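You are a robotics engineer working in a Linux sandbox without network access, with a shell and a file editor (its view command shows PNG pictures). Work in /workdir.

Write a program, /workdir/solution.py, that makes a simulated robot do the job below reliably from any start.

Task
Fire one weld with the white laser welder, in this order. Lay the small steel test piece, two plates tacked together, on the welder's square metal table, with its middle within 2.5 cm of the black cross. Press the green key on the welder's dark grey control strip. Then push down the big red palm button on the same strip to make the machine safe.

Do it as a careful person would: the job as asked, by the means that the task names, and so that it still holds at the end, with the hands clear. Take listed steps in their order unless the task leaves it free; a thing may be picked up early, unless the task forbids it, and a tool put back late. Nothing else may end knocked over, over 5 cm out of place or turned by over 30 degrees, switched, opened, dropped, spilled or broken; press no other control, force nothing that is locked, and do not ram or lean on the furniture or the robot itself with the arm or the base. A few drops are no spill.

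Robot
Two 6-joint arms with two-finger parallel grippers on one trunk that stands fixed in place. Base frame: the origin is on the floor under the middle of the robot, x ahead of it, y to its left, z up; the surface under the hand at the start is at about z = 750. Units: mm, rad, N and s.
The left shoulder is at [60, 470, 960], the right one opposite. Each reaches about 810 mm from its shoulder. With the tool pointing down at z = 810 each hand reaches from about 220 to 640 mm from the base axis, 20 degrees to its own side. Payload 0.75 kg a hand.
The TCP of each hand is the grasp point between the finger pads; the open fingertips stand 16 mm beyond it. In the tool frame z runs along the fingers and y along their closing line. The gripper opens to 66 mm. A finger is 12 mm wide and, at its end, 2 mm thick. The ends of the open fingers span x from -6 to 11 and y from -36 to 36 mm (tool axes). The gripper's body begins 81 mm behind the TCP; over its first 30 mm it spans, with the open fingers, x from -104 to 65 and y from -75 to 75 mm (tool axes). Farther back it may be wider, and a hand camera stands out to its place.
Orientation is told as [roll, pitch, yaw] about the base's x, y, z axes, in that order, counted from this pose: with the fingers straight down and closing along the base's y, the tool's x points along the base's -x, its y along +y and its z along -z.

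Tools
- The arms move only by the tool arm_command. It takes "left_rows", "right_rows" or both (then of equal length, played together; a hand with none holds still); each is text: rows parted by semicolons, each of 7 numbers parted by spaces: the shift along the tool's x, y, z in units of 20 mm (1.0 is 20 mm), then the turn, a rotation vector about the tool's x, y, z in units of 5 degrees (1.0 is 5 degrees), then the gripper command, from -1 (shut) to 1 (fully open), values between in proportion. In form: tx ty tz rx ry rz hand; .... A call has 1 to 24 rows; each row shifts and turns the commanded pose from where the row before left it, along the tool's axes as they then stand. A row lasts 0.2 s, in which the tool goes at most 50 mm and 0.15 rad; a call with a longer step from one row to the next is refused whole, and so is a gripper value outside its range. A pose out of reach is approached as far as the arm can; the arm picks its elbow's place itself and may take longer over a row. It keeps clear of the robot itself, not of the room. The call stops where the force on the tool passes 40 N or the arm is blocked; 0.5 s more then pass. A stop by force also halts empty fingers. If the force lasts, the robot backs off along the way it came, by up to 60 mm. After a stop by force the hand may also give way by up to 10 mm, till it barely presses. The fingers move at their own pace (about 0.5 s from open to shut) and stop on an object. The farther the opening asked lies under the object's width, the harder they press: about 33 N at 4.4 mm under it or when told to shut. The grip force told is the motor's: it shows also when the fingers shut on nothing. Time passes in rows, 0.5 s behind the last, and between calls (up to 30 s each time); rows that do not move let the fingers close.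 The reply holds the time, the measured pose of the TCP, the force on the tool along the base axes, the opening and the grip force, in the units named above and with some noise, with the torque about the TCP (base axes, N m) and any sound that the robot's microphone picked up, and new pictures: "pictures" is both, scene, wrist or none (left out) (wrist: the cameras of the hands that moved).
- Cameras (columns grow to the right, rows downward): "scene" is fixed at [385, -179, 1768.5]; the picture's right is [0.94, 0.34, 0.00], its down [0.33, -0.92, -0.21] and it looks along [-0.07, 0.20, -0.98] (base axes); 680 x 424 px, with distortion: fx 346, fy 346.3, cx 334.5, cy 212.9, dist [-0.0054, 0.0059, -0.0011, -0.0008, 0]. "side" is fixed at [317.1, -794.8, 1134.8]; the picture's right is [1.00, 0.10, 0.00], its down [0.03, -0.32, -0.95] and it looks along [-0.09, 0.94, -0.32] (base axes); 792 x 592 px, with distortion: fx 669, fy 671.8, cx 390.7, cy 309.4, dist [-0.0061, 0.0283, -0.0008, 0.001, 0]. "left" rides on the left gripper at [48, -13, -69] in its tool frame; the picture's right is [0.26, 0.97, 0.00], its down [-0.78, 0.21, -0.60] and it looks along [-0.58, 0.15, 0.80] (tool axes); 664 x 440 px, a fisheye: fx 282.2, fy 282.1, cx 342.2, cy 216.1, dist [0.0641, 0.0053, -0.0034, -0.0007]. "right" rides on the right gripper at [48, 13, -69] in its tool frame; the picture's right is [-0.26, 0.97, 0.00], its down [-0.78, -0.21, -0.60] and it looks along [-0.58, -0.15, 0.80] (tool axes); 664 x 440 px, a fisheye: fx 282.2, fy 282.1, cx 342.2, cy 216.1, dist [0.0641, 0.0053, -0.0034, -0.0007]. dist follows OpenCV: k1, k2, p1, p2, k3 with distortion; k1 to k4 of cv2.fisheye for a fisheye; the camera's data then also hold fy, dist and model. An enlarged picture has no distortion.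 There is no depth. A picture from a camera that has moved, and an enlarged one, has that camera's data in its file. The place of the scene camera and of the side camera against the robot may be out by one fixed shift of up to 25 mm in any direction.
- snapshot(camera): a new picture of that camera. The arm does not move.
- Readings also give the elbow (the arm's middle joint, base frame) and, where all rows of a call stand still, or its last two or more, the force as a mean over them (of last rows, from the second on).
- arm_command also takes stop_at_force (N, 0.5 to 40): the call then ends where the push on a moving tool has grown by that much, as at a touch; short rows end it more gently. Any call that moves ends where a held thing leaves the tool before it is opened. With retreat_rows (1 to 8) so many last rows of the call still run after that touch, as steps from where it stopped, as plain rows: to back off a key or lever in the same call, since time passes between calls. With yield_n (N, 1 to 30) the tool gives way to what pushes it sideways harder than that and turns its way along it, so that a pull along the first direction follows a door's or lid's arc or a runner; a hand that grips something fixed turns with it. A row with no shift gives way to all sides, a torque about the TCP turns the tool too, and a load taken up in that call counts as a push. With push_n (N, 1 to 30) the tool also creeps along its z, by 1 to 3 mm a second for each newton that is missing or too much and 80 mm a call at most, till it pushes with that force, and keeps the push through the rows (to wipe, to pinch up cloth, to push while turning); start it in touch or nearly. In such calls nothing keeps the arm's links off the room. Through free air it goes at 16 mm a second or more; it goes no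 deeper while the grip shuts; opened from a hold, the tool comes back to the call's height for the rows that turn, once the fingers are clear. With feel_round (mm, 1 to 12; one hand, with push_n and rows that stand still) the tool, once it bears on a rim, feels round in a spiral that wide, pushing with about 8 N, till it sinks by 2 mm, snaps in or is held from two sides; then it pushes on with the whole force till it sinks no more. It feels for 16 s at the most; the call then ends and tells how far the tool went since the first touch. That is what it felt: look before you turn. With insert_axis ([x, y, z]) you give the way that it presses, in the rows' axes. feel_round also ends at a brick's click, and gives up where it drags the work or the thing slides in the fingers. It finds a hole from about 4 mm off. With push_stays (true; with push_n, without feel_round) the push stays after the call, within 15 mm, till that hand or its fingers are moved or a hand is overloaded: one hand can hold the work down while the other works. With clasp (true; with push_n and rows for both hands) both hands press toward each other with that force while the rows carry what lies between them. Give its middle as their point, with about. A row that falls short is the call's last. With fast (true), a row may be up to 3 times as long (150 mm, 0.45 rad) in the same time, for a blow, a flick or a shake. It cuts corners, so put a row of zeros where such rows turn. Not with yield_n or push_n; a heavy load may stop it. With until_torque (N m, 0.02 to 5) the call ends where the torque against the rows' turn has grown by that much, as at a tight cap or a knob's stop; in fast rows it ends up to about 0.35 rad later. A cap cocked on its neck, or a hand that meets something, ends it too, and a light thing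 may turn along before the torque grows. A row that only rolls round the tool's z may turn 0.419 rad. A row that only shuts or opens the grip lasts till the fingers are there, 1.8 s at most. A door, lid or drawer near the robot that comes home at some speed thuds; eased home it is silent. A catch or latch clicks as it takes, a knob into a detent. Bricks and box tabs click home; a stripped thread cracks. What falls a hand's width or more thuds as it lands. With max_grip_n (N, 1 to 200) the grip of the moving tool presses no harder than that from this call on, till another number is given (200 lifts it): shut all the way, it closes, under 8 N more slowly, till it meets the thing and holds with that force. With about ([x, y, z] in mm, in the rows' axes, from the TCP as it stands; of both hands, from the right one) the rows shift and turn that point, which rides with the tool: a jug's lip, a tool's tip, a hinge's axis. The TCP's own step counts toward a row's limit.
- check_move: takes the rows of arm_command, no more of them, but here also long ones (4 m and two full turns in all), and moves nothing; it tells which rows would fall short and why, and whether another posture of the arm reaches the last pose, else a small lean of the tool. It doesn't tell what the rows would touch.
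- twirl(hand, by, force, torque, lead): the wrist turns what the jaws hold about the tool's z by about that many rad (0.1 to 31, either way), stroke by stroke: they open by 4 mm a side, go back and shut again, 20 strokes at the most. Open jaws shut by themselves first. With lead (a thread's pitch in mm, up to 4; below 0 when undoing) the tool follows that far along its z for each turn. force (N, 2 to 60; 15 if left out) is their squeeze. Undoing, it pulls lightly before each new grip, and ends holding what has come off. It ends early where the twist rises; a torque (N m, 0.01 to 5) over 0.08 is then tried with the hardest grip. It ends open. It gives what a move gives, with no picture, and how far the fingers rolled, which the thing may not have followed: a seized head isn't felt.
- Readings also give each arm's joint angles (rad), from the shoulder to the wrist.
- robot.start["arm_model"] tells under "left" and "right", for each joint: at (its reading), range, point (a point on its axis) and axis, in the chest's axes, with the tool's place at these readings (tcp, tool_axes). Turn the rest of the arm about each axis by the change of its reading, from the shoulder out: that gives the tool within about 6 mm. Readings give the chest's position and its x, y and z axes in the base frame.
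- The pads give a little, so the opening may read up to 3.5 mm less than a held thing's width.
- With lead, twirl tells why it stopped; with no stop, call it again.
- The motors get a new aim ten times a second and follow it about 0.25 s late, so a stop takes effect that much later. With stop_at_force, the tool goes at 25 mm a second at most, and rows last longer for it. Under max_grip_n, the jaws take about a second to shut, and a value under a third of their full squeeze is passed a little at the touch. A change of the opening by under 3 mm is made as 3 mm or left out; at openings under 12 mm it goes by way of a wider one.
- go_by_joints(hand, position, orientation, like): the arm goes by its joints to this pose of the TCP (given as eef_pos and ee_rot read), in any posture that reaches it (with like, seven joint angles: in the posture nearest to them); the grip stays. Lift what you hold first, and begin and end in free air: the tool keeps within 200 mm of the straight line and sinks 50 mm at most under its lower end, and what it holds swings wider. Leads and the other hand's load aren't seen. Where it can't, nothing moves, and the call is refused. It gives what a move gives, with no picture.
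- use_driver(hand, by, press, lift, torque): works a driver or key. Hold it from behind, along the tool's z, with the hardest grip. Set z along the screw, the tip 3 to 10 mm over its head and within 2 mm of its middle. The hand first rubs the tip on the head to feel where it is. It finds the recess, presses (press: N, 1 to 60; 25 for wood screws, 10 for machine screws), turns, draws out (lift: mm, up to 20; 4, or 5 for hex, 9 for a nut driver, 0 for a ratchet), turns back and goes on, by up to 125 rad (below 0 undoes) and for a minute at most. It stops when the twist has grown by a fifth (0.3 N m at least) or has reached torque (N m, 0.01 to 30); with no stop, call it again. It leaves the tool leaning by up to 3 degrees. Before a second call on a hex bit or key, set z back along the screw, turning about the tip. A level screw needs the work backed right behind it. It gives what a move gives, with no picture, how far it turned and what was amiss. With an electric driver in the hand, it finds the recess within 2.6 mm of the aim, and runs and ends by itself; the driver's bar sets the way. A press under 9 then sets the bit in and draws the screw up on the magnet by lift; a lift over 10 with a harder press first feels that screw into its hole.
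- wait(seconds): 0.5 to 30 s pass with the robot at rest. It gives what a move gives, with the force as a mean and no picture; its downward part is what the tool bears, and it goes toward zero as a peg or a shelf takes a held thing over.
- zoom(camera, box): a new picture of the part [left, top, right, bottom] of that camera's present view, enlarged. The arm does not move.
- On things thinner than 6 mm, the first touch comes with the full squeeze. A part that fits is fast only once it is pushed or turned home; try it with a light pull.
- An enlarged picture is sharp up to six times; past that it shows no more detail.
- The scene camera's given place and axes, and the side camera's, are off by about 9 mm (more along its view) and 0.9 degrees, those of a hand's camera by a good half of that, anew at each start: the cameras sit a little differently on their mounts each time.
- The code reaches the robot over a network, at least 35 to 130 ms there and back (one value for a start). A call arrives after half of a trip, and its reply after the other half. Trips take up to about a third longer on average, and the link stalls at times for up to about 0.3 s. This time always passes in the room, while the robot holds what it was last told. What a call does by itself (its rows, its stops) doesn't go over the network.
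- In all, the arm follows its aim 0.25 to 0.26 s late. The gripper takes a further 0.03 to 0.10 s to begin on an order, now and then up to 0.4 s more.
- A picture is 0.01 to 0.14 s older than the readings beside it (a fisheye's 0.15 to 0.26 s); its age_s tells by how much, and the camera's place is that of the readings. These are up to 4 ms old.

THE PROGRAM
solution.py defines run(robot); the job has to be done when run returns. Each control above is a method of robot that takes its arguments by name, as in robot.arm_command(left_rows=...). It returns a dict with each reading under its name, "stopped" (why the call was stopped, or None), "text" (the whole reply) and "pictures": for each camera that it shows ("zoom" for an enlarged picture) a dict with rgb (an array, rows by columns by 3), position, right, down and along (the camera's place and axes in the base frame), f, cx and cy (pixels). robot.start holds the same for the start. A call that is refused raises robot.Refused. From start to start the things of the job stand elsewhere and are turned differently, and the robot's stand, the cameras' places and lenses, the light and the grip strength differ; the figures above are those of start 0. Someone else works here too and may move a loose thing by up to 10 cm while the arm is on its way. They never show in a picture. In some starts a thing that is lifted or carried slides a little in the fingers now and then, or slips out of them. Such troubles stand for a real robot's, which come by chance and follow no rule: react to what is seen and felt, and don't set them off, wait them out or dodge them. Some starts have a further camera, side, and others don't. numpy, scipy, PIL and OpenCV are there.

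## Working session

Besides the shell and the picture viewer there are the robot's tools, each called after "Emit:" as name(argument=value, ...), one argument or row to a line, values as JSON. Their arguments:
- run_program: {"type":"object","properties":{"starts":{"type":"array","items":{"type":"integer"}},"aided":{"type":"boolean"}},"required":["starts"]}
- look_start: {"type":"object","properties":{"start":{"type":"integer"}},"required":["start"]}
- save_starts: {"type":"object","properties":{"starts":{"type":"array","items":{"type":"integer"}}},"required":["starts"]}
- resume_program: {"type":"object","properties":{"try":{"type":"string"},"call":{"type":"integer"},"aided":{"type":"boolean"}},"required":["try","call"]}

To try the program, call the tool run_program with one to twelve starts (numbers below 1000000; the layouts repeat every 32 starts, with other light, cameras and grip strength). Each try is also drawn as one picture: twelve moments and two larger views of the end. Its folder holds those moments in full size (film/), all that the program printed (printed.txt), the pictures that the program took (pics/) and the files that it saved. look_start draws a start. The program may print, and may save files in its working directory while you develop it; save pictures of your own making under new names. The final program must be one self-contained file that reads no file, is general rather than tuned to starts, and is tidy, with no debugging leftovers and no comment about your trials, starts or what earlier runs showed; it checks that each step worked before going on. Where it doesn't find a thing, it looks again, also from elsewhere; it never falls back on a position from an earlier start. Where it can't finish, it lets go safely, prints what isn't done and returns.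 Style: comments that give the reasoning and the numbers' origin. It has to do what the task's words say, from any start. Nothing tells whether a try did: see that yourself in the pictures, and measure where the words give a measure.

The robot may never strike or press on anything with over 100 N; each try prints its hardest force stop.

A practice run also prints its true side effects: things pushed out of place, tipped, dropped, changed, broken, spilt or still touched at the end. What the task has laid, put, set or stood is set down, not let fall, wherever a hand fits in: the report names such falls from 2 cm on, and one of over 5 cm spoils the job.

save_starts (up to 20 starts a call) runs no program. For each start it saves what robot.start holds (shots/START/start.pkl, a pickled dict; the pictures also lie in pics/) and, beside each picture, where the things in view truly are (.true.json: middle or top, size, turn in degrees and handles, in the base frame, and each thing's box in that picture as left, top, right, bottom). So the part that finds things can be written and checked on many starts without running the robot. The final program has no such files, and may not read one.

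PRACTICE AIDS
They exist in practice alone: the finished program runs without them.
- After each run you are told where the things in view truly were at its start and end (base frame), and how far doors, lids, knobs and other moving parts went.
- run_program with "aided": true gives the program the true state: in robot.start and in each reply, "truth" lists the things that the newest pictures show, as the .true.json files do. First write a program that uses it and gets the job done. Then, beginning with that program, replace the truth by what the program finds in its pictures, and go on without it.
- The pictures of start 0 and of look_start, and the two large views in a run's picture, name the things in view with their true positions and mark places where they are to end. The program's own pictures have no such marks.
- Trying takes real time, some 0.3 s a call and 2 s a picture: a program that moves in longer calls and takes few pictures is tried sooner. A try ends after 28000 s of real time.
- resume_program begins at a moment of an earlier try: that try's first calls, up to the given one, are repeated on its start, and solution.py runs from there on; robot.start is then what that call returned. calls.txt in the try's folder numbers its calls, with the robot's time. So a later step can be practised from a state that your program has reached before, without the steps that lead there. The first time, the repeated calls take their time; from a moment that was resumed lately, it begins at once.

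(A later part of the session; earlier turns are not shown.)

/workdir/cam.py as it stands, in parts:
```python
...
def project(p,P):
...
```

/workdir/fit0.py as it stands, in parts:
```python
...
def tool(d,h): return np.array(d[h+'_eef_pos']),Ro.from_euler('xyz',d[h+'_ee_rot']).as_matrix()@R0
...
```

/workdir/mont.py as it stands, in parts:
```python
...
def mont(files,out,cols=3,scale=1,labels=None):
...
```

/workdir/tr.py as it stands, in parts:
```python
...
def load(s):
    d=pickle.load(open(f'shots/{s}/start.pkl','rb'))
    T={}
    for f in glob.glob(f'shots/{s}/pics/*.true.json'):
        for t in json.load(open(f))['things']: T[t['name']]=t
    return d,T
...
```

Emit:
run_program(
  starts=[0,1,15,17,18,27,30,7],
  aided=true,
)

```text
start 0: the program ran to its end; ended at 60 s after 30 calls; force stops 0; side effects: none; picture: runs/004_start0/film.png
truly, at the start (base frame, mm): tacked steel coupon middle [447.0, 22.0, 754.0], turned -90.0 degrees; laser welder table top [470.0, 350.0, 790.0], turned -90.0 degrees; laser welder weld key middle [380.0, -70.0, 756.0], slid to -0.0 (shut 0.0, open 4.0); laser welder emergency stop middle [380.0, -350.0, 774.0], slid to 0.0 (shut 0.0, open 8.0); laser welder main switch middle [380.0, 50.0, 761.0], turned to 90.0 degrees (shut 0.0, open 90.0)
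truly, at the end (base frame, mm): tacked steel coupon middle [447.0, 22.0, 754.0], turned -90.0 degrees; laser welder table top [470.0, 350.0, 790.0], turned -90.0 degrees; laser welder weld key middle [380.0, -70.0, 756.0], slid to -0.0 (shut 0.0, open 4.0); laser welder emergency stop middle [380.0, -350.0, 774.0], slid to 0.0 (shut 0.0, open 8.0); laser welder main switch middle [380.0, 50.0, 761.0], turned to 90.0 degrees (shut 0.0, open 90.0); scanner turntable power switch middle [337.0, -642.0, 742.0], turned to -0.0 degrees (shut 0.0, open 50.0); scanner turntable platter middle [470.0, -730.0, 782.0], turned to 0.0 degrees (shut 0.0, open 360.0); scanner turntable middle [470.0, -730.0, 747.0], turned -90.0 degrees; scanner turntable scan key middle [344.0, -815.0, 748.0], slid to -0.0 (shut 0.0, open 4.0)
truly, parts that move: laser welder weld key slides from 0 (shut) to 4 (open) mm: -0 at the start, -0 to -0 on the way, -0 at the end; laser welder emergency stop slides from 0 (shut) to 8 (open) mm: 0 at the start, 0 to 0 on the way, 0 at the end; laser welder main switch turns from 0 (shut) to 90 (open) degrees: 90 at the start, 90 to 90 on the way, 90 at the end; scanner turntable power switch turns from 0 (shut) to 50 (open) degrees: -0 at the start, -0 to -0 on the way, -0 at the end; scanner turntable platter turns from 0 (shut) to 360 (open) degrees: 0 at the start, 0 to 0 on the way, 0 at the end; scanner turntable scan key slides from 0 (shut) to 4 (open) mm: -0 at the start, -0 to -0 on the way, -0 at the end
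one
 t 12.4 cmd [ 400. -350.  950.] err [0.7 2.5 1. ] [0.3 0.6 0.5] F [9.5, 3.3, 4.4] w 66.1 None
s t 14.2 cmd [ 380. -350.  850.] err [2.9 1.4 7.4] [ 0.6 -0.5  0.2] F [4.3, 0.4, 6.9] w 0.0 None
s t 17.0 cmd [380. -90. 880.] err [ 0.4 -3.   1.8] [ 0.1  0.  -0.4] F [-9.2, -13.2, -0.5] w 0.0 None
s t 18.6 cmd [380. -70. 820.] err [-1.9 -4.7  0.4] [-0.3  0.3 -0.2] F [-8.8, -13.5, 2.4] w 0.0 None
 t 20.3 cmd [ 380. -150.  950.] err [ 0.2  2.3 -7. ] [-0.4  0.6  0. ] F [10.8, 10.3, -1.8] w 0.0 None
 t 23.1 cmd [ 300. -450. 1000.] err [4.4 3.  1.2] [0.7 0.  0.2] F [13.1, 1.8, 3.0] w 0.0 None
s t 24.9 cmd [410.  50. 980.] err [-0.3 -0.6  2.8] [-0.1  0.2 -0.2] F [-20.2, 21.8, -8.8] w 0.0 None
s t 26.4 cmd [450.  50. 960.] err [  3.2  -1.1 -19.2] [1.3 1.5 0.2] F [20.6, -24.8, 3.6] w 0.0 None
s t 27.6 cmd [450.  50. 930.] err [ 1.3 -1.2  3. ] [-0.4 -0.2  0. ] F [-3.5, 2.5, 2.2] w 66.1 None
 t 28.6 cmd [410.  50. 920.] err [ 4.3 -0.4 -9.1] [0.3 0.  0.1] F [13.8, -15.7, 0.7] w 66.1 None
 t 32.1 cmd [410.  50. 920.] err [ -0.3  -1.3 -11.9] [0.9 0.8 0.2] F [9.3, -10.0, -3.5] w 66.1 None
s t 33.5 cmd [447.  22. 900.] err [-1.6 -0.3  2.7] [-0.3 -0.1 -0.1] F [-16.3, 14.7, -1.7] w 66.1 None
s t 35.1 cmd [447.  22. 825.] err [ 3.  -3.2  7.1] [-0.6 -0.6 -0.1] F [2.8, -3.0, 5.0] w 66.1 None
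s t 37.0 cmd [440. 150. 870.] err [  0.1  -1.5 -11. ] [ 0.4  1.  -0.2] F [13.8, -8.9, -6.6] w 66.1 None
s t 39.2 cmd [440. 250. 860.] err [-2.  -1.5 -6.5] [-0.2  1.3 -0.2] F [14.0, -6.4, -5.5] w 66.1 None
s t 41.0 cmd [460. 350. 840.] err [ 2.7 -3.5  4.2] [-0.9 -0.3 -0.1] F [1.2, -1.5, 3.6] w 66.1 None
 t 43.0 cmd [410. 150. 870.] err [-1.9  4.8  2.4] [-0.7 -0.1  0.2] F [-11.2, 9.1, 0.6] w 66.1 None
 t 45.5 cmd [410.  50. 920.] err [1.5 2.4 1. ] [-0.4 -0.4 -0.3] F [-14.3, 18.0, -3.0] w 66.1 None
 t 49.1 cmd [410.  50. 920.] err [ -1.1  -0.6 -13.6] [ 0.8  1.  -0.7] F [14.9, -14.9, -1.2] w 66.1 None
s t 50.5 cmd [447.  22. 900.] err [-2.6 -0.8  3. ] [-0.4 -0.2 -0.2] F [-17.7, 14.7, -1.1] w 66.1 None
s t 52.0 cmd [447.  22. 825.] err [ 0.8 -3.1  7.9] [-0.6 -0.6 -0. ] F [3.1, -3.0, 4.5] w 66.1 None
s t 54.0 cmd [440. 150. 870.] err [ -2.3  -2.  -12.2] [ 0.4  1.2 -0.1] F [14.9, -9.7, -4.4] w 66.1 None
s t 56.2 cmd [440. 250. 860.] err [-1.9 -2.2 -9.3] [-0.2  0.9 -0.2] F [10.9, -6.2, -6.2] w 66.1 None
s t 58.0 cmd [460. 350. 840.] err [-0.9 -3.5 -1.7] [-0.8  0.  -0. ] F [4.7, -2.1, -1.1] w 66.1 None
 t 59.9 cmd [410. 150. 870.] err [-1.2  1.6  3.8] [-0.6 -0.3  0.2] F [-10.8, 8.2, 0.5] w 66.1 None

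start 1: the program ran to its end; ended at 48 s after 25 calls; force stops 1, the hardest at 40 N; side effects: none; picture: runs/004_start1/film.png
truly, at the start (base frame, mm): tacked steel coupon middle [573.0, 90.0, 754.0], turned -90.0 degrees; laser welder table top [420.0, 350.0, 790.0], turned -90.0 degrees; laser welder weld key middle [330.0, -70.0, 756.0], slid to -0.0 (shut 0.0, open 4.0); laser welder emergency stop middle [330.0, -350.0, 774.0], slid to 0.0 (shut 0.0, open 8.0); laser welder main switch middle [330.0, 50.0, 761.0], turned to 90.0 degrees (shut 0.0, open 90.0)
truly, at the end (base frame, mm): tacked steel coupon middle [573.0, 90.0, 754.0], turned -90.0 degrees; laser welder table top [420.0, 350.0, 790.0], turned -90.0 degrees; laser welder weld key middle [330.0, -70.0, 756.0], slid to -0.0 (shut 0.0, open 4.0); laser welder emergency stop middle [330.0, -350.0, 774.0], slid to 0.0 (shut 0.0, open 8.0); laser welder main switch middle [330.0, 50.0, 761.0], turned to 90.0 degrees (shut 0.0, open 90.0); scanner turntable power switch middle [287.0, -642.0, 742.0], turned to -0.0 degrees (shut 0.0, open 50.0); scanner turntable platter middle [420.0, -730.0, 782.0], turned to 0.0 degrees (shut 0.0, open 360.0); scanner turntable middle [420.0, -730.0, 747.0], turned -90.0 degrees; scanner turntable scan key middle [294.0, -815.0, 748.0], slid to -0.0 (shut 0.0, open 4.0)
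truly, parts that move: laser welder weld key slides from 0 (shut) to 4 (open) mm: -0 at the start, -0 to -0 on the way, -0 at the end; laser welder emergency stop slides from 0 (shut) to 8 (open) mm: 0 at the start, 0 to 0 on the way, 0 at the end; laser welder main switch turns from 0 (shut) to 90 (open) degrees: 90 at the start, 90 to 90 on the way, 90 at the end; scanner turntable power switch turns from 0 (shut) to 50 (open) degrees: -0 at the start, -0 to -0 on the way, -0 at the end; scanner turntable platter turns from 0 (shut) to 360 (open) degrees: 0 at the start, 0 to 0 on the way, 0 at the end; scanner turntable scan key slides from 0 (shut) to 4 (open) mm: -0 at the start, -0 to -0 on the way, -0 at the end
err [ 1.4  3.8 -8.6] [-0.6  0.5 -0.2] F [9.1, 13.1, -1.5] w 0.0 None
 t 13.8 cmd [ 300. -450. 1000.] err [ 0.2  2.4 -5. ] [0.6 0.8 0.2] F [6.7, 1.6, -4.4] w 0.0 None
s t 15.6 cmd [360.  50. 980.] err [ 0.4 -0.8  6.1] [-0.6 -0.3  0.1] F [3.4, -6.3, 6.4] w 0.0 None
s t 17.2 cmd [400.  50. 960.] err [ 1.3  0.2 -5.4] [0.3 0.6 0.1] F [9.2, -12.7, 3.0] w 0.0 None
s t 18.5 cmd [400.  50. 930.] err [-1.1 -1.4  8.1] [-0.8 -0.6  0.1] F [1.1, -3.2, 6.1] w 65.6 None
 t 19.7 cmd [360.  50. 920.] err [ 2.8 -0.8  4.7] [-0.7 -0.7  0.2] F [2.9, -2.7, 3.0] w 65.6 None
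 t 23.5 cmd [360.  50. 920.] err [-0.4 -2.  -4.2] [0.1 0.4 0.1] F [7.5, -10.0, -2.3] w 65.6 None
s t 26.1 cmd [573.  90. 900.] err [-7.8 -9.3  6.4] [-0.7 -0.2 -0.9] F [-28.3, 11.0, -0.4] w 65.6 None
s t 27.8 cmd [573.  90. 825.] err [ -3.3 -10.8  10.5] [-0.7 -0.4 -0.8] F [-0.6, -2.1, 6.4] w 65.6 None
s t 29.1 cmd [390. 150. 870.] err [125.8 -50.3 -50.3] [ 0.3  1.6 -1.2] F [-16.7, 8.0, 1.7] w 65.6 stopped in row 4 (left hand): the arm was blocked; the commanded pose is now the measured one
s t 31.2 cmd [390. 250. 860.] err [109.3 -84.3 -58.9] [ 0.6  1.9 -7.9] F [-11.4, 4.2, -0.2] w 65.6 stopped in row 8 (left hand): the arm was blocked; the commanded pose is now the measured one
s t 32.7 cmd [410. 350. 840.] err [  73.3 -188.4  -44.9] [  0.6   0.7 -17.8] F [-12.5, -3.2, 0.3] w 65.6 stopped in row 5 (left hand): the force on the tool passed its limit at 40 N (the readings are from after the stop); the commanded pose is now the measured one
 t 34.8 cmd [360. 150. 870.] err [  15.8 -163.7  -38.8] [  0.9   0.2 -18.3] F [-7.9, 11.7, 4.9] w 65.6 None
 t 37.4 cmd [360.  50. 920.] err [  -7.1 -139.8  -46.2] [ -5.8  -9.4 -32.1] F [-0.8, 0.6, 3.0] w 65.6 None
 t 38.4 cmd [360.  50. 920.] err [  -9.7 -136.5  -54.4] [  23.4  -48.9 -108.6] F [0.9, -2.1, 3.0] w 65.6 None
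s t 39.2 cmd [573.  90. 900.] err [-222.8 -175.7  -35.9] [  23.3  -48.4 -108.5] F [1.9, -3.2, 3.1] w 65.6 None
s t 40.0 cmd [573.  90. 825.] err [-222.9 -175.7   36.8] [  23.3  -48.2 -108.5] F [2.1, -4.7, 1.9] w 65.6 None
s t 42.6 cmd [390. 150. 870.] err [ 54.6 -71.7  35.5] [  22.4  -46.7 -108.7] F [16.5, -17.6, -1.7] w 65.6 None
s t 44.8 cmd [390. 250. 860.] err [ 127.9 -202.3  126.5] [  22.9  -48.7 -108. ] F [-8.1, 5.0, 0.1] w 65.6 None
s t 45.8 cmd [410. 350. 840.] err [ 111.6 -305.7  149.5] [  22.7  -48.7 -107.9] F [-10.1, 6.2, -1.2] w 65.6 None
 t 48.0 cmd [360. 150. 870.] err [ 31.6   4.1 -16. ] [  21.8  -47.2 -108.6] F [12.0, -9.9, -5.0] w 65.6 None

start 15: the program ran to its end; ended at 53 s after 25 calls; force stops 0; side effects: none; picture: runs/004_start15/film.png
truly, at the start (base frame, mm): tacked steel coupon middle [509.0, 94.0, 754.0], turned -90.0 degrees; laser welder table top [420.0, 300.0, 790.0], turned -90.0 degrees; laser welder weld key middle [330.0, -120.0, 756.0], slid to -0.0 (shut 0.0, open 4.0); laser welder emergency stop middle [330.0, -400.0, 774.0], slid to 0.0 (shut 0.0, open 8.0); laser welder main switch middle [330.0, 0.0, 761.0], turned to 90.0 degrees (shut 0.0, open 90.0)
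truly, at the end (base frame, mm): tacked steel coupon middle [509.0, 94.0, 754.0], turned -90.0 degrees; laser welder table top [420.0, 300.0, 790.0], turned -90.0 degrees; laser welder weld key middle [330.0, -120.0, 756.0], slid to -0.0 (shut 0.0, open 4.0); laser welder emergency stop middle [330.0, -400.0, 774.0], slid to 0.0 (shut 0.0, open 8.0); laser welder main switch middle [330.0, 0.0, 761.0], turned to 90.0 degrees (shut 0.0, open 90.0); scanner turntable power switch middle [287.0, -692.0, 742.0], turned to -0.0 degrees (shut 0.0, open 50.0); scanner turntable platter middle [420.0, -780.0, 782.0], turned to 0.0 degrees (shut 0.0, open 360.0); scanner turntable middle [420.0, -780.0, 747.0], turned -90.0 degrees
truly, parts that move: laser welder weld key slides from 0 (shut) to 4 (open) mm: -0 at the start, -0 to -0 on the way, -0 at the end; laser welder emergency stop slides from 0 (shut) to 8 (open) mm: 0 at the start, 0 to 0 on the way, 0 at the end; laser welder main switch turns from 0 (shut) to 90 (open) degrees: 90 at the start, 90 to 90 on the way, 90 at the end; scanner turntable power switch turns from 0 (shut) to 50 (open) degrees: -0 at the start, -0 to -0 on the way, -0 at the end; scanner turntable platter turns from 0 (shut) to 360 (open) degrees: 0 at the start, 0 to 0 on the way, 0 at the end
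.8 -0.7  0.1] F [3.0, 0.1, 7.4] w 0.0 None
s t 7.2 cmd [ 330. -140.  880.] err [ 0.  -3.   2.2] [-0.1 -0.3 -0.2] F [-8.2, -11.0, 0.4] w 0.0 None
s t 8.8 cmd [ 330. -120.  820.] err [-0.2 -2.9  1.3] [-0.2 -0.4 -0.1] F [-7.9, -11.5, 3.9] w 0.0 None
 t 10.7 cmd [ 330. -200.  950.] err [ 1.2  2.5 -6.2] [-0.5  0.   0.2] F [6.2, 8.3, -3.6] w 0.0 None
 t 13.2 cmd [ 300. -450. 1000.] err [-1.8  3.  -5.5] [0.6 0.8 0.2] F [1.9, 1.3, -7.6] w 0.0 None
s t 15.0 cmd [360.   0. 980.] err [-0.7 -0.1  4.1] [-0.3 -0.1 -0.2] F [-15.5, 24.2, -8.6] w 0.0 None
s t 16.6 cmd [400.   0. 960.] err [  0.2   0.1 -16.4] [1.4 1.4 0.1] F [18.2, -27.7, 4.3] w 0.0 None
s t 17.9 cmd [400.   0. 930.] err [-1.1 -0.7  7.1] [-0.7 -0.2  0.1] F [3.4, -6.8, 5.8] w 65.9 None
 t 19.0 cmd [360.   0. 920.] err [ 3.1 -1.1  0.1] [-0.2 -0.5  0.1] F [6.5, -9.9, 2.2] w 65.9 None
 t 22.6 cmd [360.   0. 920.] err [ -1.4  -0.3 -12.5] [ 1.2  1.1 -0.3] F [12.6, -16.7, -0.8] w 65.9 None
s t 24.9 cmd [509.  94. 900.] err [-15.6 -17.7   8.4] [-0.7 -0.2 -2.4] F [-28.5, 8.3, -0.9] w 65.9 None
s t 26.5 cmd [509.  94. 825.] err [-11.4 -21.   16.6] [-1.2 -0.8 -2.5] F [-4.7, -6.4, 8.7] w 65.9 None
s t 28.6 cmd [390. 100. 870.] err [ -1.4   1.1 -10.9] [ 0.6  1.2 -0.6] F [13.7, -10.5, -4.4] w 65.9 None
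s t 30.9 cmd [390. 200. 860.] err [-2.2 -2.6 -6.2] [-0.1  1.  -0.7] F [11.5, -7.8, -4.8] w 65.9 None
s t 32.7 cmd [410. 300. 840.] err [-0.4 -3.  -5.2] [-0.6  0.6 -0.3] F [10.5, -4.4, -6.1] w 65.9 None
 t 34.8 cmd [360. 100. 870.] err [-0.7  2.4  3.7] [-0.7 -0.2 -0.1] F [-8.5, 10.6, 0.9] w 65.9 None
 t 37.6 cmd [360.   0. 920.] err [0.9 1.  4. ] [-0.5 -0.2 -0.3] F [-14.1, 23.2, -4.7] w 65.9 None
 t 41.3 cmd [360.   0. 920.] err [ -0.9   0.2 -13.5] [ 1.2  0.9 -0.7] F [12.7, -16.2, -1.4] w 65.9 None
s t 43.4 cmd [509.  94. 900.] err [-20.3 -13.3   2.6] [-0.3  0.2 -0.8] F [12.5, -9.6, 1.4] w 65.9 stopped in row 8 (left hand): the arm was blocked (forearm on something outside); the commanded pose is now the measured one
s t 45.0 cmd [509.  94. 825.] err [-17.3 -15.1  14.8] [-0.9 -0.9 -0.4] F [5.1, -3.1, 4.5] w 65.9 None
s t 47.1 cmd [390. 100. 870.] err [-18.3 -10.1  -3.1] [ 0.3  0.5 -0.6] F [13.3, -10.7, -4.1] w 65.9 None
s t 49.4 cmd [390. 200. 860.] err [-19.5 -12.9   0.3] [-0.2  0.5 -1. ] F [9.6, -9.0, -3.7] w 65.9 None
s t 51.2 cmd [410. 300. 840.] err [-17.9 -14.3   1.5] [-0.7  0.1 -0.5] F [9.9, -6.0, -5.5] w 65.9 None
 t 53.3 cmd [360. 100. 870.] err [-18.4  -8.   10. ] [-1.1 -0.5 -0.6] F [-6.8, 10.8, -0.2] w 65.9 None

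start 17: the program ran to its end; ended at 51 s after 25 calls; force stops 0; side effects: none; picture: runs/004_start17/film.png
truly, at the start (base frame, mm): tacked steel coupon middle [429.0, 141.0, 754.0], turned -90.0 degrees; laser welder table top [370.0, 350.0, 790.0], turned -90.0 degrees; laser welder weld key middle [280.0, -70.0, 756.0], slid to -0.0 (shut 0.0, open 4.0); laser welder emergency stop middle [280.0, -350.0, 774.0], slid to 0.0 (shut 0.0, open 8.0); laser welder main switch middle [280.0, 50.0, 761.0], turned to 90.0 degrees (shut 0.0, open 90.0)
truly, at the end (base frame, mm): tacked steel coupon middle [429.0, 141.0, 754.0], turned -90.0 degrees; laser welder table top [370.0, 350.0, 790.0], turned -90.0 degrees; laser welder weld key middle [280.0, -70.0, 756.0], slid to -0.0 (shut 0.0, open 4.0); laser welder emergency stop middle [280.0, -350.0, 774.0], slid to 0.0 (shut 0.0, open 8.0); laser welder main switch middle [280.0, 50.0, 761.0], turned to 90.0 degrees (shut 0.0, open 90.0); scanner turntable power switch middle [237.0, -642.0, 742.0], turned to -0.0 degrees (shut 0.0, open 50.0); scanner turntable platter middle [370.0, -730.0, 782.0], turned to 0.0 degrees (shut 0.0, open 360.0); scanner turntable middle [370.0, -730.0, 747.0], turned -90.0 degrees; scanner turntable scan key middle [244.0, -815.0, 748.0], slid to -0.0 (shut 0.0, open 4.0)
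truly, parts that move: laser welder weld key slides from 0 (shut) to 4 (open) mm: -0 at the start, -0 to -0 on the way, -0 at the end; laser welder emergency stop slides from 0 (shut) to 8 (open) mm: 0 at the start, 0 to 0 on the way, 0 at the end; laser welder main switch turns from 0 (shut) to 90 (open) degrees: 90 at the start, 90 to 90 on the way, 90 at the end; scanner turntable power switch turns from 0 (shut) to 50 (open) degrees: -0 at the start, -0 to -0 on the way, -0 at the end; scanner turntable platter turns from 0 (shut) to 360 (open) degrees: 0 at the start, 0 to 0 on the way, 0 at the end; scanner turntable scan key slides from 0 (shut) to 4 (open) mm: -0 at the start, -0 to -0 on the way, -0 at the end
.   0.3] F [3.3, 0.1, 8.5] w 0.0 None
s t 7.0 cmd [280. -90. 880.] err [-0.1 -2.6  2.4] [ 0.2 -0.4 -0.3] F [-6.5, -15.1, -0.5] w 0.0 None
s t 8.6 cmd [280. -70. 820.] err [ 0.7 -3.7  2.1] [-0.2 -0.2 -0.1] F [-6.2, -14.4, 3.9] w 0.0 None
 t 10.4 cmd [ 280. -150.  950.] err [ 0.8  2.9 -6.9] [-0.6 -0.   0. ] F [7.9, 14.8, -0.8] w 0.0 None
 t 13.2 cmd [ 300. -450. 1000.] err [-2.9  1.8 -5.1] [0.5 1.  0.4] F [-2.9, 0.6, -9.8] w 0.0 None
s t 14.8 cmd [310.  50. 980.] err [-0.6  3.2  1.9] [ 0.2  0.1 -0. ] F [-10.6, 19.5, -4.9] w 0.0 None
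s t 16.4 cmd [350.  50. 960.] err [ 1.1 -0.5  1.7] [-0.3 -0.   0. ] F [7.4, -9.9, 4.7] w 0.0 None
s t 17.6 cmd [350.  50. 930.] err [ 0.3 -1.7  7.1] [-0.8 -0.5  0.3] F [1.4, -2.8, 5.9] w 65.8 None
 t 18.7 cmd [310.  50. 920.] err [ 3.2 -1.6  4.8] [-0.8 -0.9  0.4] F [3.6, -4.7, 4.3] w 65.8 None
 t 22.4 cmd [310.  50. 920.] err [-0.3 -0.3 -8.2] [ 1.   0.3 -0. ] F [8.7, -12.2, -3.1] w 65.8 None
s t 24.2 cmd [429. 141. 900.] err [-53.2 -36.9   3.9] [ 0.1  0.5 -2.8] F [3.8, -2.2, -0.9] w 65.8 stopped in row 7 (left hand): the arm was blocked (forearm on something outside); the commanded pose is now the measured one
s t 25.8 cmd [429. 141. 825.] err [-50.6 -39.2  14.4] [-0.7 -0.5 -2.6] F [4.5, -3.3, 6.0] w 65.8 None
s t 27.6 cmd [340. 150. 870.] err [-52.6 -33.3   1.1] [ 0.5  0.5 -2.7] F [11.9, -11.1, -3.3] w 65.8 None
s t 29.8 cmd [340. 250. 860.] err [-48.7 -35.8   4.3] [-0.1  0.3 -3.1] F [10.0, -10.2, -4.1] w 65.8 None
s t 31.6 cmd [360. 350. 840.] err [-42.2 -37.2   6.6] [-0.7 -0.  -2.8] F [8.7, -5.5, -4.3] w 65.8 None
 t 33.6 cmd [310. 150. 870.] err [-52.  -27.6   7.8] [-0.4 -0.4 -2.4] F [-5.3, 12.2, -0.2] w 65.8 None
 t 36.2 cmd [310.  50. 920.] err [-56.7 -29.    8. ] [-0.1 -0.9 -2.9] F [-8.2, 19.2, -3.2] w 65.8 None
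 t 39.8 cmd [310.  50. 920.] err [-55.2 -31.5  -3.4] [ 1.1  0.1 -2.7] F [9.4, -16.5, -1.6] w 65.8 None
s t 42.0 cmd [429. 141. 900.] err [-56.6 -36.1   9. ] [-0.2 -0.3 -2.6] F [-15.0, 11.3, -2.3] w 65.8 None
s t 43.6 cmd [429. 141. 825.] err [-51.7 -40.2  13.9] [-0.8 -0.8 -2.4] F [2.5, -2.6, 4.8] w 65.8 None
s t 45.4 cmd [340. 150. 870.] err [-51.8 -32.7   0.5] [ 0.4  0.3 -2.4] F [12.3, -10.9, -4.1] w 65.8 None
s t 47.6 cmd [340. 250. 860.] err [-48.6 -35.1   4.2] [ 0.3  0.4 -3.1] F [9.2, -9.6, -3.3] w 65.8 None
s t 49.4 cmd [360. 350. 840.] err [-42.4 -37.9   6. ] [-0.6  0.  -2.4] F [8.8, -6.9, -3.7] w 65.8 None
 t 51.3 cmd [310. 150. 870.] err [-41.8   8.9   2.6] [-0.5 -0.6 -3.4] F [-6.5, 12.2, -0.9] w 65.8 None

start 18: the program ran to its end; ended at 53 s after 25 calls; force stops 0; side effects: none; picture: runs/004_start18/film.png
truly, at the start (base frame, mm): tacked steel coupon middle [413.0, 108.0, 754.0], turned -90.0 degrees; laser welder table top [520.0, 350.0, 790.0], turned -90.0 degrees; laser welder weld key middle [430.0, -70.0, 756.0], slid to -0.0 (shut 0.0, open 4.0); laser welder emergency stop middle [430.0, -350.0, 774.0], slid to 0.0 (shut 0.0, open 8.0); laser welder main switch middle [430.0, 50.0, 761.0], turned to 90.0 degrees (shut 0.0, open 90.0)
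truly, at the end (base frame, mm): tacked steel coupon middle [413.0, 108.0, 754.0], turned -90.0 degrees; laser welder table top [520.0, 350.0, 790.0], turned -90.0 degrees; laser welder weld key middle [430.0, -70.0, 756.0], slid to -0.0 (shut 0.0, open 4.0); laser welder emergency stop middle [430.0, -350.0, 774.0], slid to 0.0 (shut 0.0, open 8.0); laser welder main switch middle [430.0, 50.0, 761.0], turned to 90.0 degrees (shut 0.0, open 90.0); scanner turntable power switch middle [387.0, -642.0, 742.0], turned to -0.0 degrees (shut 0.0, open 50.0); scanner turntable platter middle [520.0, -730.0, 782.0], turned to 0.0 degrees (shut 0.0, open 360.0); scanner turntable middle [520.0, -730.0, 747.0], turned -90.0 degrees
truly, parts that move: laser welder weld key slides from 0 (shut) to 4 (open) mm: -0 at the start, -0 to -0 on the way, -0 at the end; laser welder emergency stop slides from 0 (shut) to 8 (open) mm: 0 at the start, 0 to 0 on the way, 0 at the end; laser welder main switch turns from 0 (shut) to 90 (open) degrees: 90 at the start, 90 to 90 on the way, 90 at the end; scanner turntable power switch turns from 0 (shut) to 50 (open) degrees: -0 at the start, -0 to -0 on the way, -0 at the end; scanner turntable platter turns from 0 (shut) to 360 (open) degrees: 0 at the start, 0 to 0 on the way, 0 at the end
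5 -0.3  0.1] F [3.2, 2.1, 6.0] w 66.0 None
s t 4.7 cmd [ 430. -350.  850.] err [3.2 1.6 4.5] [ 0.4 -0.3  0.2] F [3.4, 1.5, 6.1] w 0.0 None
s t 7.6 cmd [430. -90. 880.] err [-0.7 -0.8  1.5] [ 0.3  0.1 -0.3] F [-12.7, -15.2, -1.6] w 0.0 None
s t 9.3 cmd [430. -70. 820.] err [-1.2 -1.3  2.4] [-0.   0.2 -0.2] F [-11.6, -13.8, 3.4] w 0.0 None
 t 11.1 cmd [ 430. -150.  950.] err [  0.4   2.6 -11.1] [-0.5  0.6 -0.1] F [13.4, 13.3, -0.5] w 0.0 None
 t 14.3 cmd [ 300. -450. 1000.] err [ 2.7  2.4 -1.4] [0.8 0.5 0.1] F [13.2, 2.8, 2.6] w 0.0 None
s t 16.0 cmd [460.  50. 980.] err [-23.    6.8   9.4] [ 0.2  0.4 -0.2] F [-2.9, 2.0, 1.4] w 0.0 None
s t 17.7 cmd [500.  50. 960.] err [-21.7   7.9  -9.1] [ 1.3  1.8 -0.1] F [26.4, -28.1, 5.6] w 0.0 None
s t 18.9 cmd [500.  50. 930.] err [-24.9   6.1  14.4] [-0.4 -0.  -0.2] F [-22.7, 23.5, -8.1] w 66.0 None
 t 20.0 cmd [460.  50. 920.] err [-18.6   7.3   2.2] [ 0.3  0.1 -0.1] F [14.8, -16.3, 2.2] w 66.0 None
 t 23.7 cmd [460.  50. 920.] err [-23.3   6.   -5.1] [1.  1.  0.2] F [8.5, -9.3, -3.5] w 66.0 None
s t 25.3 cmd [413. 108. 900.] err [-25.5   5.7  -2.4] [ 0.8  1.3 -0.2] F [14.4, -12.9, -2.0] w 66.0 None
s t 27.0 cmd [413. 108. 825.] err [-21.4   2.9  17.6] [-0.7 -0.5 -0.2] F [2.7, -2.6, 6.6] w 66.0 None
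s t 28.8 cmd [490. 150. 870.] err [-25.6   4.9  12.3] [-0.6  0.1  0.1] F [-16.6, 7.4, -1.0] w 66.0 None
s t 31.1 cmd [490. 250. 860.] err [-24.7   2.9  -2. ] [-0.2  1.8 -0.4] F [16.0, -6.4, -5.3] w 66.0 None
s t 33.0 cmd [510. 350. 840.] err [-21.7   3.3   9.3] [-0.9 -0.  -0.1] F [4.1, -1.3, 1.7] w 66.0 None
 t 35.0 cmd [460. 150. 870.] err [-24.   10.    9.6] [-0.6  0.2  0. ] F [-12.0, 8.2, -0.1] w 66.0 None
 t 37.7 cmd [460.  50. 920.] err [-21.6   9.4  11.2] [-0.3 -0.4 -0.5] F [-19.5, 22.0, -4.9] w 66.0 None
 t 41.4 cmd [460.  50. 920.] err [-23.9   6.4  -6.8] [ 0.8  1.4 -0.7] F [17.3, -17.6, -0.6] w 66.0 None
s t 43.0 cmd [413. 108. 900.] err [-22.8   6.2  -1.3] [ 0.8  1.3 -0.2] F [15.4, -12.4, -2.9] w 66.0 None
s t 44.7 cmd [413. 108. 825.] err [-20.5   4.3  16.4] [-0.7 -0.5  0. ] F [3.3, -0.4, 7.0] w 66.0 None
s t 46.6 cmd [490. 150. 870.] err [-25.4   5.8  11.6] [-0.6  0.1  0.1] F [-16.0, 8.0, 0.0] w 66.0 None
s t 48.8 cmd [490. 250. 860.] err [-24.4   4.6  -3.1] [-0.4  1.6 -0.6] F [15.0, -5.5, -5.3] w 66.0 None
s t 50.7 cmd [510. 350. 840.] err [-20.4   2.1  10. ] [-1.1 -0.4 -0.3] F [2.3, -1.2, 2.9] w 66.0 None
 t 52.8 cmd [460. 150. 870.] err [-24.8   9.8  10.6] [-0.8  0.  -0.1] F [-11.7, 8.0, -1.2] w 66.0 None

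start 27: the program ran to its end; ended at 50 s after 25 calls; force stops 0; side effects: none; picture: runs/004_start27/film.png
truly, at the start (base frame, mm): tacked steel coupon middle [355.0, 149.0, 754.0], turned -90.0 degrees; laser welder table top [420.0, 350.0, 790.0], turned -90.0 degrees; laser welder weld key middle [330.0, -70.0, 756.0], slid to -0.0 (shut 0.0, open 4.0); laser welder emergency stop middle [330.0, -350.0, 774.0], slid to 0.0 (shut 0.0, open 8.0); laser welder main switch middle [330.0, 50.0, 761.0], turned to 90.0 degrees (shut 0.0, open 90.0)
truly, at the end (base frame, mm): tacked steel coupon middle [290.0, 150.0, 754.0], turned -90.0 degrees; laser welder table top [420.0, 350.0, 790.0], turned -90.0 degrees; laser welder weld key middle [330.0, -70.0, 756.0], slid to -0.0 (shut 0.0, open 4.0); laser welder emergency stop middle [330.0, -350.0, 774.0], slid to 0.0 (shut 0.0, open 8.0); laser welder main switch middle [330.0, 50.0, 761.0], turned to 90.0 degrees (shut 0.0, open 90.0); scanner turntable power switch middle [287.0, -642.0, 742.0], turned to -0.0 degrees (shut 0.0, open 50.0); scanner turntable platter middle [420.0, -730.0, 782.0], turned to 0.0 degrees (shut 0.0, open 360.0); scanner turntable middle [420.0, -730.0, 747.0], turned -90.0 degrees; scanner turntable scan key middle [294.0, -815.0, 748.0], slid to -0.0 (shut 0.0, open 4.0)
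truly, parts that move: laser welder weld key slides from 0 (shut) to 4 (open) mm: -0 at the start, -0 to -0 on the way, -0 at the end; laser welder emergency stop slides from 0 (shut) to 8 (open) mm: 0 at the start, 0 to 0 on the way, 0 at the end; laser welder main switch turns from 0 (shut) to 90 (open) degrees: 90 at the start, 90 to 90 on the way, 90 at the end; scanner turntable power switch turns from 0 (shut) to 50 (open) degrees: -0 at the start, -0 to -0 on the way, -0 at the end; scanner turntable platter turns from 0 (shut) to 360 (open) degrees: 0 at the start, 0 to 0 on the way, 0 at the end; scanner turntable scan key slides from 0 (shut) to 4 (open) mm: -0 at the start, -0 to -0 on the way, -0 at the end
s t 2.3 cmd [ 350. -350.  950.] err [ 0.   2.1 -3.2] [-0.1  0.9  0. ] F [12.8, 7.2, 1.4] w 66.0 None
s t 4.1 cmd [ 330. -350.  850.] err [4.4 1.5 4.4] [ 0.7 -0.9  0.1] F [2.6, -0.4, 7.1] w 0.0 None
s t 7.0 cmd [330. -90. 880.] err [ 0.7 -1.9  2.5] [ 0.1 -0.3 -0.4] F [-7.5, -14.5, -0.7] w 0.0 None
s t 8.6 cmd [330. -70. 820.] err [ 0.9 -3.4  2.9] [-0.4 -0.4 -0.2] F [-8.3, -12.4, 3.7] w 0.0 None
 t 10.4 cmd [ 330. -150.  950.] err [ 0.1  3.2 -5.7] [-0.6 -0.1 -0.1] F [8.0, 13.3, -1.0] w 0.0 None
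 t 13.2 cmd [ 300. -450. 1000.] err [-0.3  2.4 -2.6] [0.7 0.4 0.2] F [7.0, 1.4, -3.0] w 0.0 None
s t 14.6 cmd [360.  50. 980.] err [0.4 2.3 5. ] [-0.3 -0.2 -0. ] F [-6.1, 10.0, -0.2] w 0.0 None
s t 16.2 cmd [400.  50. 960.] err [ 0.2  0.  -5.8] [0.5 0.4 0.1] F [10.6, -12.9, 3.0] w 0.0 None
s t 17.4 cmd [400.  50. 930.] err [-2.   0.   5.3] [-0.3 -0.1  0.2] F [-8.7, 9.9, -0.5] w 66.0 None
 t 18.4 cmd [360.  50. 920.] err [ 4.4 -1.3  5. ] [-0.5 -1.1  0.3] F [3.5, -3.5, 3.4] w 66.0 None
 t 22.0 cmd [360.  50. 920.] err [ -0.6  -0.4 -11. ] [ 0.9  0.8 -0.2] F [11.5, -14.0, -1.2] w 66.0 None
s t 23.8 cmd [355. 149. 900.] err [-1.2 -0.5 -8.5] [ 0.5  1.  -0.2] F [13.5, -10.4, -2.9] w 66.0 None
s t 25.4 cmd [355. 149. 825.] err [ 1.7 -2.9  8. ] [-0.9 -0.6 -0.3] F [0.2, -1.5, 5.9] w 66.0 None
s t 26.9 cmd [390. 150. 870.] err [-3.1  0.2 -6. ] [ 0.1  0.7 -0.2] F [-5.1, 2.6, -5.4] w 66.0 None
s t 29.0 cmd [390. 250. 860.] err [-1.1 -2.5 -6.3] [-0.2  1.  -0.4] F [11.8, -7.1, -5.7] w 66.0 None
s t 30.9 cmd [410. 350. 840.] err [ 1.4 -4.4  1.2] [-0.9 -0.5 -0.1] F [3.1, -3.1, 1.6] w 66.0 None
 t 32.9 cmd [360. 150. 870.] err [1.2 2.2 4.7] [-0.8 -0.4  0.2] F [-8.1, 9.3, 0.2] w 66.0 None
 t 35.5 cmd [360.  50. 920.] err [2.1 2.1 4.6] [-0.6 -0.5 -0.3] F [-10.5, 16.8, -2.2] w 66.0 None
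 t 39.1 cmd [360.  50. 920.] err [ -1.1  -0.3 -13. ] [ 1.2  0.9 -0.6] F [12.4, -15.1, -2.1] w 66.0 None
s t 40.9 cmd [355. 149. 900.] err [-1.  -1.4 -7.7] [ 0.5  1.2 -0.3] F [11.7, -10.8, -3.0] w 66.0 None
s t 42.5 cmd [355. 149. 825.] err [ 2.6 -4.4  9. ] [-0.9 -0.5 -0.3] F [1.8, -2.0, 5.6] w 66.0 None
s t 43.9 cmd [390. 150. 870.] err [-2.6 -0.6 -5.9] [ 0.1  0.8 -0.3] F [-5.1, 1.6, -5.0] w 66.0 None
s t 46.1 cmd [390. 250. 860.] err [-1.4 -2.8 -6.6] [-0.3  0.9 -0.4] F [12.4, -5.9, -5.3] w 66.0 None
s t 47.9 cmd [410. 350. 840.] err [ 1.6 -4.1  1.2] [-0.9 -0.5  0. ] F [1.1, -2.2, 0.5] w 66.0 None
 t 49.9 cmd [360. 150. 870.] err [0.3 2.4 3.5] [-0.9 -0.5  0.3] F [-9.4, 9.7, 0.7] w 66.0 None

start 30: the program ran to its end; ended at 52 s after 25 calls; force stops 0; side effects: none; picture: runs/004_start30/film.png
truly, at the start (base frame, mm): tacked steel coupon middle [494.0, -55.0, 754.0], turned -90.0 degrees; laser welder table top [420.0, 300.0, 790.0], turned -90.0 degrees; laser welder weld key middle [330.0, -120.0, 756.0], slid to -0.0 (shut 0.0, open 4.0); laser welder emergency stop middle [330.0, -400.0, 774.0], slid to 0.0 (shut 0.0, open 8.0); laser welder main switch middle [330.0, 0.0, 761.0], turned to 90.0 degrees (shut 0.0, open 90.0)
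truly, at the end (base frame, mm): tacked steel coupon middle [494.0, -55.0, 754.0], turned -90.0 degrees; laser welder table top [420.0, 300.0, 790.0], turned -90.0 degrees; laser welder weld key middle [330.0, -120.0, 756.0], slid to -0.0 (shut 0.0, open 4.0); laser welder emergency stop middle [330.0, -400.0, 774.0], slid to 0.0 (shut 0.0, open 8.0); laser welder main switch middle [330.0, 0.0, 761.0], turned to 90.0 degrees (shut 0.0, open 90.0); scanner turntable power switch middle [287.0, -692.0, 742.0], turned to -0.0 degrees (shut 0.0, open 50.0); scanner turntable platter middle [420.0, -780.0, 782.0], turned to 0.0 degrees (shut 0.0, open 360.0); scanner turntable middle [420.0, -780.0, 747.0], turned -90.0 degrees
truly, parts that move: laser welder weld key slides from 0 (shut) to 4 (open) mm: -0 at the start, -0 to -0 on the way, -0 at the end; laser welder emergency stop slides from 0 (shut) to 8 (open) mm: 0 at the start, 0 to 0 on the way, 0 at the end; laser welder main switch turns from 0 (shut) to 90 (open) degrees: 90 at the start, 90 to 90 on the way, 90 at the end; scanner turntable power switch turns from 0 (shut) to 50 (open) degrees: -0 at the start, -0 to -0 on the way, -0 at the end; scanner turntable platter turns from 0 (shut) to 360 (open) degrees: 0 at the start, 0 to 0 on the way, 0 at the end
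s t 2.6 cmd [ 350. -400.  950.] err [1.4 2.  2. ] [ 0.3 -0.2  0.1] F [6.6, 2.2, 4.7] w 66.0 None
s t 4.4 cmd [ 330. -400.  850.] err [1.7 1.9 5. ] [ 0.6 -0.4  0.2] F [3.2, -0.3, 6.9] w 0.0 None
s t 7.2 cmd [ 330. -140.  880.] err [ 0.6 -2.4  3.8] [-0.  -0.2 -0.2] F [-8.1, -12.9, -1.6] w 0.0 None
s t 8.8 cmd [ 330. -120.  820.] err [-0.1 -3.2  3.3] [-0.4 -0.  -0.1] F [-7.6, -11.1, 3.8] w 0.0 None
 t 10.5 cmd [ 330. -200.  950.] err [ 0.3  3.4 -5.3] [-0.8  0.3  0.1] F [7.6, 8.3, -3.5] w 0.0 None
 t 12.9 cmd [ 300. -450. 1000.] err [-1.6  3.5 -7. ] [0.5 1.  0.1] F [3.4, 0.7, -7.9] w 0.0 None
s t 14.1 cmd [360.   0. 980.] err [ -0.6  -1.3 -13.3] [1.2 0.9 0. ] F [17.5, -28.7, 6.4] w 0.0 None
s t 15.6 cmd [400.   0. 960.] err [  0.7   0.1 -15.7] [ 1.3  0.9 -0.2] F [19.5, -29.7, 4.3] w 0.0 None
s t 16.8 cmd [400.   0. 930.] err [0.  0.5 7.3] [-0.8 -0.4  0.1] F [3.2, -6.9, 5.8] w 65.8 None
 t 17.8 cmd [360.   0. 920.] err [ 2.6 -0.6  1.5] [-0.4 -0.7 -0. ] F [4.5, -7.5, 1.6] w 65.8 None
 t 21.7 cmd [360.   0. 920.] err [-0.2 -1.1 -8. ] [0.4 0.3 0. ] F [9.4, -13.3, -3.5] w 65.8 None
s t 23.6 cmd [494. -55. 900.] err [-0.3  0.3  7.4] [-0.7 -0.2 -0.2] F [-25.0, 21.3, -1.5] w 65.8 None
s t 25.3 cmd [494. -55. 825.] err [ 1.9 -0.7 11.6] [-0.8 -0.5  0.1] F [5.3, -4.4, 5.5] w 65.8 None
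s t 27.7 cmd [390. 100. 870.] err [-2.8 -1.9 -8.1] [ 0.1  1.2 -0.2] F [13.5, -10.4, -5.4] w 65.8 None
s t 29.9 cmd [390. 200. 860.] err [-0.5 -1.1 -5.3] [-0.4  0.9 -0.3] F [10.8, -6.6, -6.3] w 65.8 None
s t 31.6 cmd [410. 300. 840.] err [ 3.6 -3.1  2.8] [-1.  -0.6 -0.1] F [4.2, -3.4, 3.6] w 65.8 None
 t 33.6 cmd [360. 100. 870.] err [-1.3  3.7  6.8] [-0.8 -0.   0.3] F [-8.3, 9.1, 3.0] w 65.8 None
 t 36.4 cmd [360.   0. 920.] err [-0.1  1.2  6.1] [-0.6 -0.5 -0.6] F [-14.9, 23.0, -4.8] w 65.8 None
 t 40.1 cmd [360.   0. 920.] err [ -1.1   0.3 -12. ] [ 1.   0.6 -0.7] F [13.2, -14.9, -4.0] w 65.8 None
s t 42.1 cmd [494. -55. 900.] err [-0.7 -1.6  6.1] [-0.6 -0.3 -0.3] F [-23.7, 21.4, -1.5] w 65.8 None
s t 43.7 cmd [494. -55. 825.] err [ 0.3 -1.4 11.1] [-0.7 -0.5 -0.1] F [5.4, -3.6, 4.6] w 65.8 None
s t 46.0 cmd [390. 100. 870.] err [-2.8 -1.8 -8.6] [ 0.2  1.1 -0.3] F [13.8, -9.7, -6.4] w 65.8 None
s t 48.2 cmd [390. 200. 860.] err [-2.8 -2.1 -5.2] [-0.2  1.1 -0.4] F [12.2, -7.9, -6.6] w 65.8 None
s t 50.0 cmd [410. 300. 840.] err [-0.2 -3.4  2.2] [-0.9 -0.1 -0. ] F [5.8, -3.5, 0.5] w 65.8 None
 t 52.2 cmd [360. 100. 870.] err [-1.4  3.3  6.2] [-0.5 -0.1  0.1] F [-7.3, 9.3, 3.5] w 65.8 None

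start 7: the program ran to its end; ended at 50 s after 25 calls; force stops 0; side effects: none; picture: runs/004_start7/film.png
truly, at the start (base frame, mm): tacked steel coupon middle [456.0, 132.0, 754.0], turned -90.0 degrees; laser welder table top [470.0, 350.0, 790.0], turned -90.0 degrees; laser welder weld key middle [380.0, -70.0, 756.0], slid to -0.0 (shut 0.0, open 4.0); laser welder emergency stop middle [380.0, -350.0, 774.0], slid to 0.0 (shut 0.0, open 8.0); laser welder main switch middle [380.0, 50.0, 761.0], turned to 90.0 degrees (shut 0.0, open 90.0)
truly, at the end (base frame, mm): tacked steel coupon middle [403.0, 117.0, 754.0], turned -91.0 degrees; laser welder table top [470.0, 350.0, 790.0], turned -90.0 degrees; laser welder weld key middle [380.0, -70.0, 756.0], slid to -0.0 (shut 0.0, open 4.0); laser welder emergency stop middle [380.0, -350.0, 774.0], slid to 0.0 (shut 0.0, open 8.0); laser welder main switch middle [380.0, 50.0, 761.0], turned to 90.0 degrees (shut 0.0, open 90.0); scanner turntable power switch middle [337.0, -642.0, 742.0], turned to -0.0 degrees (shut 0.0, open 50.0); scanner turntable platter middle [470.0, -730.0, 782.0], turned to 0.0 degrees (shut 0.0, open 360.0); scanner turntable middle [470.0, -730.0, 747.0], turned -90.0 degrees; scanner turntable scan key middle [344.0, -815.0, 748.0], slid to -0.0 (shut 0.0, open 4.0)
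truly, parts that move: laser welder weld key slides from 0 (shut) to 4 (open) mm: -0 at the start, -0 to -0 on the way, -0 at the end; laser welder emergency stop slides from 0 (shut) to 8 (open) mm: 0 at the start, 0 to 0 on the way, 0 at the end; laser welder main switch turns from 0 (shut) to 90 (open) degrees: 90 at the start, 90 to 90 on the way, 90 at the end; scanner turntable power switch turns from 0 (shut) to 50 (open) degrees: -0 at the start, -0 to -0 on the way, -0 at the end; scanner turntable platter turns from 0 (shut) to 360 (open) degrees: 0 at the start, 0 to 0 on the way, 0 at the end; scanner turntable scan key slides from 0 (shut) to 4 (open) mm: -0 at the start, -0 to -0 on the way, -0 at the end
2.8 cmd [ 400. -350.  950.] err [-1.   4.   4.2] [0.4 0.  0. ] F [-1.4, 0.4, 6.0] w 65.9 None
s t 4.6 cmd [ 380. -350.  850.] err [1.2 3.1 4.8] [ 0.5 -0.3  0.1] F [2.1, -0.6, 6.3] w 0.0 None
s t 7.3 cmd [380. -90. 880.] err [-0.3 -1.7  2.1] [ 0.1  0.  -0.6] F [-10.1, -12.9, 0.1] w 0.0 None
s t 8.9 cmd [380. -70. 820.] err [-0.3 -3.8  2.8] [-0.5  0.2 -0.4] F [-7.1, -10.9, 4.1] w 0.0 None
 t 10.7 cmd [ 380. -150.  950.] err [ -0.5   4.6 -10.4] [-0.8  0.6 -0.1] F [9.5, 11.6, -2.2] w 0.0 None
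 t 13.4 cmd [ 300. -450. 1000.] err [ 1.2  2.6 -2.4] [0.6 0.3 0.3] F [11.5, 2.1, 0.9] w 0.0 None
s t 15.0 cmd [410.  50. 980.] err [-0.4  0.5  4.1] [-0.4 -0.2  0.3] F [-13.6, 17.2, -6.3] w 0.0 None
s t 16.5 cmd [450.  50. 960.] err [  0.4   0.6 -17.4] [1.4 1.5 0.2] F [14.9, -17.8, 0.7] w 0.0 None
s t 17.7 cmd [450.  50. 930.] err [-1.6 -1.1  4.2] [-0.4 -0.4  0.1] F [-18.6, 20.6, -4.6] w 65.9 None
 t 18.7 cmd [410.  50. 920.] err [ 4.3 -1.4 -1. ] [-0.3 -0.7  0.3] F [7.7, -7.8, 2.2] w 65.9 None
 t 22.3 cmd [410.  50. 920.] err [ -0.9  -0.2 -13.2] [1.  0.8 0.3] F [11.6, -12.6, -3.0] w 65.9 None
s t 24.1 cmd [456. 132. 900.] err [ -1.5  -1.6 -12.7] [ 0.4  1.1 -0. ] F [11.5, -8.9, -5.7] w 65.9 None
s t 25.6 cmd [456. 132. 825.] err [ 1.8 -3.5  9.4] [-0.7 -0.5 -0.3] F [2.3, -2.4, 5.0] w 65.9 None
s t 27.0 cmd [440. 150. 870.] err [ -1.1  -0.7 -10.1] [ 0.2  0.9 -0.2] F [14.2, -10.4, -6.6] w 65.9 None
s t 29.2 cmd [440. 250. 860.] err [-3.5 -1.9 -8.3] [-0.3  1.1 -0.3] F [14.0, -6.5, -5.5] w 65.9 None
s t 30.9 cmd [460. 350. 840.] err [ 1.6 -5.   2.6] [-1.1 -0.9 -0. ] F [1.6, -0.7, 3.7] w 65.9 None
 t 32.9 cmd [410. 150. 870.] err [-0.6  1.5  3.4] [-0.9 -0.5  0.2] F [-10.9, 8.4, 1.3] w 65.9 None
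 t 35.4 cmd [410.  50. 920.] err [0.9 1.6 3.5] [-0.3 -0.7 -0.2] F [-15.6, 19.5, -4.0] w 65.9 None
 t 39.0 cmd [410.  50. 920.] err [ -1.4  -0.5 -14.5] [ 1.2  1.  -0.6] F [16.0, -14.9, -1.7] w 65.9 None
s t 40.7 cmd [456. 132. 900.] err [ -1.5  -2.  -14.2] [0.4 1.3 0.1] F [16.6, -9.9, -3.2] w 65.9 None
s t 42.3 cmd [456. 132. 825.] err [ 0.9 -3.   7.8] [-0.8 -0.5 -0.1] F [3.1, -1.9, 5.1] w 65.9 None
s t 43.7 cmd [440. 150. 870.] err [ -0.4  -2.5 -12.1] [0.1 1.  0.1] F [13.8, -10.5, -6.8] w 65.9 None
s t 45.8 cmd [440. 250. 860.] err [-2.2 -2.9 -9.5] [-0.3  1.4 -0.2] F [13.1, -6.7, -5.4] w 65.9 None
s t 47.6 cmd [460. 350. 840.] err [ 2.8 -3.8  1.2] [-1.1 -0.4  0.1] F [2.0, -1.7, 1.9] w 65.9 None
 t 49.5 cmd [410. 150. 870.] err [1.8 2.9 2.5] [-1.  -0.1  0.3] F [-10.7, 9.2, 0.7] w 65.9 None
```

```bash
cd /workdir; python3 -c "
from fit0 import *
L=pickle.load(open('runs/004_start18/log.pkl','rb'))
print(L[7][1]['text'].split('chest axes')[1], [k for k in L[7][1] if not k.startswith(('left','right'))])
L=pickle.load(open('runs/004_start0/log.pkl','rb'))
ims=[]
for i,(tag,d) in enumerate(L):
    if tag=='zoom':
        p=d['pictures']['zoom']; t,R=tool(L[i-1][1],'right')
        s=.4; X,Z=np.meshgrid(np.arange(-170,170,s),np.arange(200,-40,-s))
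        uv=project(p,np.stack([t[0]+X,t[1]+0*X,t[2]+Z],-1)).astype(np.float32)
        im=cv2.remap(p['rgb'],uv[...,0],uv[...,1],cv2.INTER_CUBIC)[...,::-1]; im=(255*(im/255.)**.6).astype(np.uint8).copy()
        for x in range(-160,170,20): c=int((x+170)/s); cv2.line(im,(c,0),(c,900),(0,160,255),1); cv2.putText(im,str(x),(c,590),0,.45,(255,0,0),1)
        for z in range(-20,200,20): c=int((200-z)/s); cv2.line(im,(0,c),(900,c),(0,160,255),1); cv2.putText(im,str(z),(0,c),0,.45,(255,0,0),1)
        ims.append(im)
mont(ims,'v/a.png',2,1)
"
```

```text
: [[1.0, 0.0, 0.0], [0.0, 1.0, 0.0], [0.0, 0.0, 1.0]] ['stopped', 'text', 'clock', 'chest position', 'chest axes', 'truth', 'pictures', 'cmd']
```

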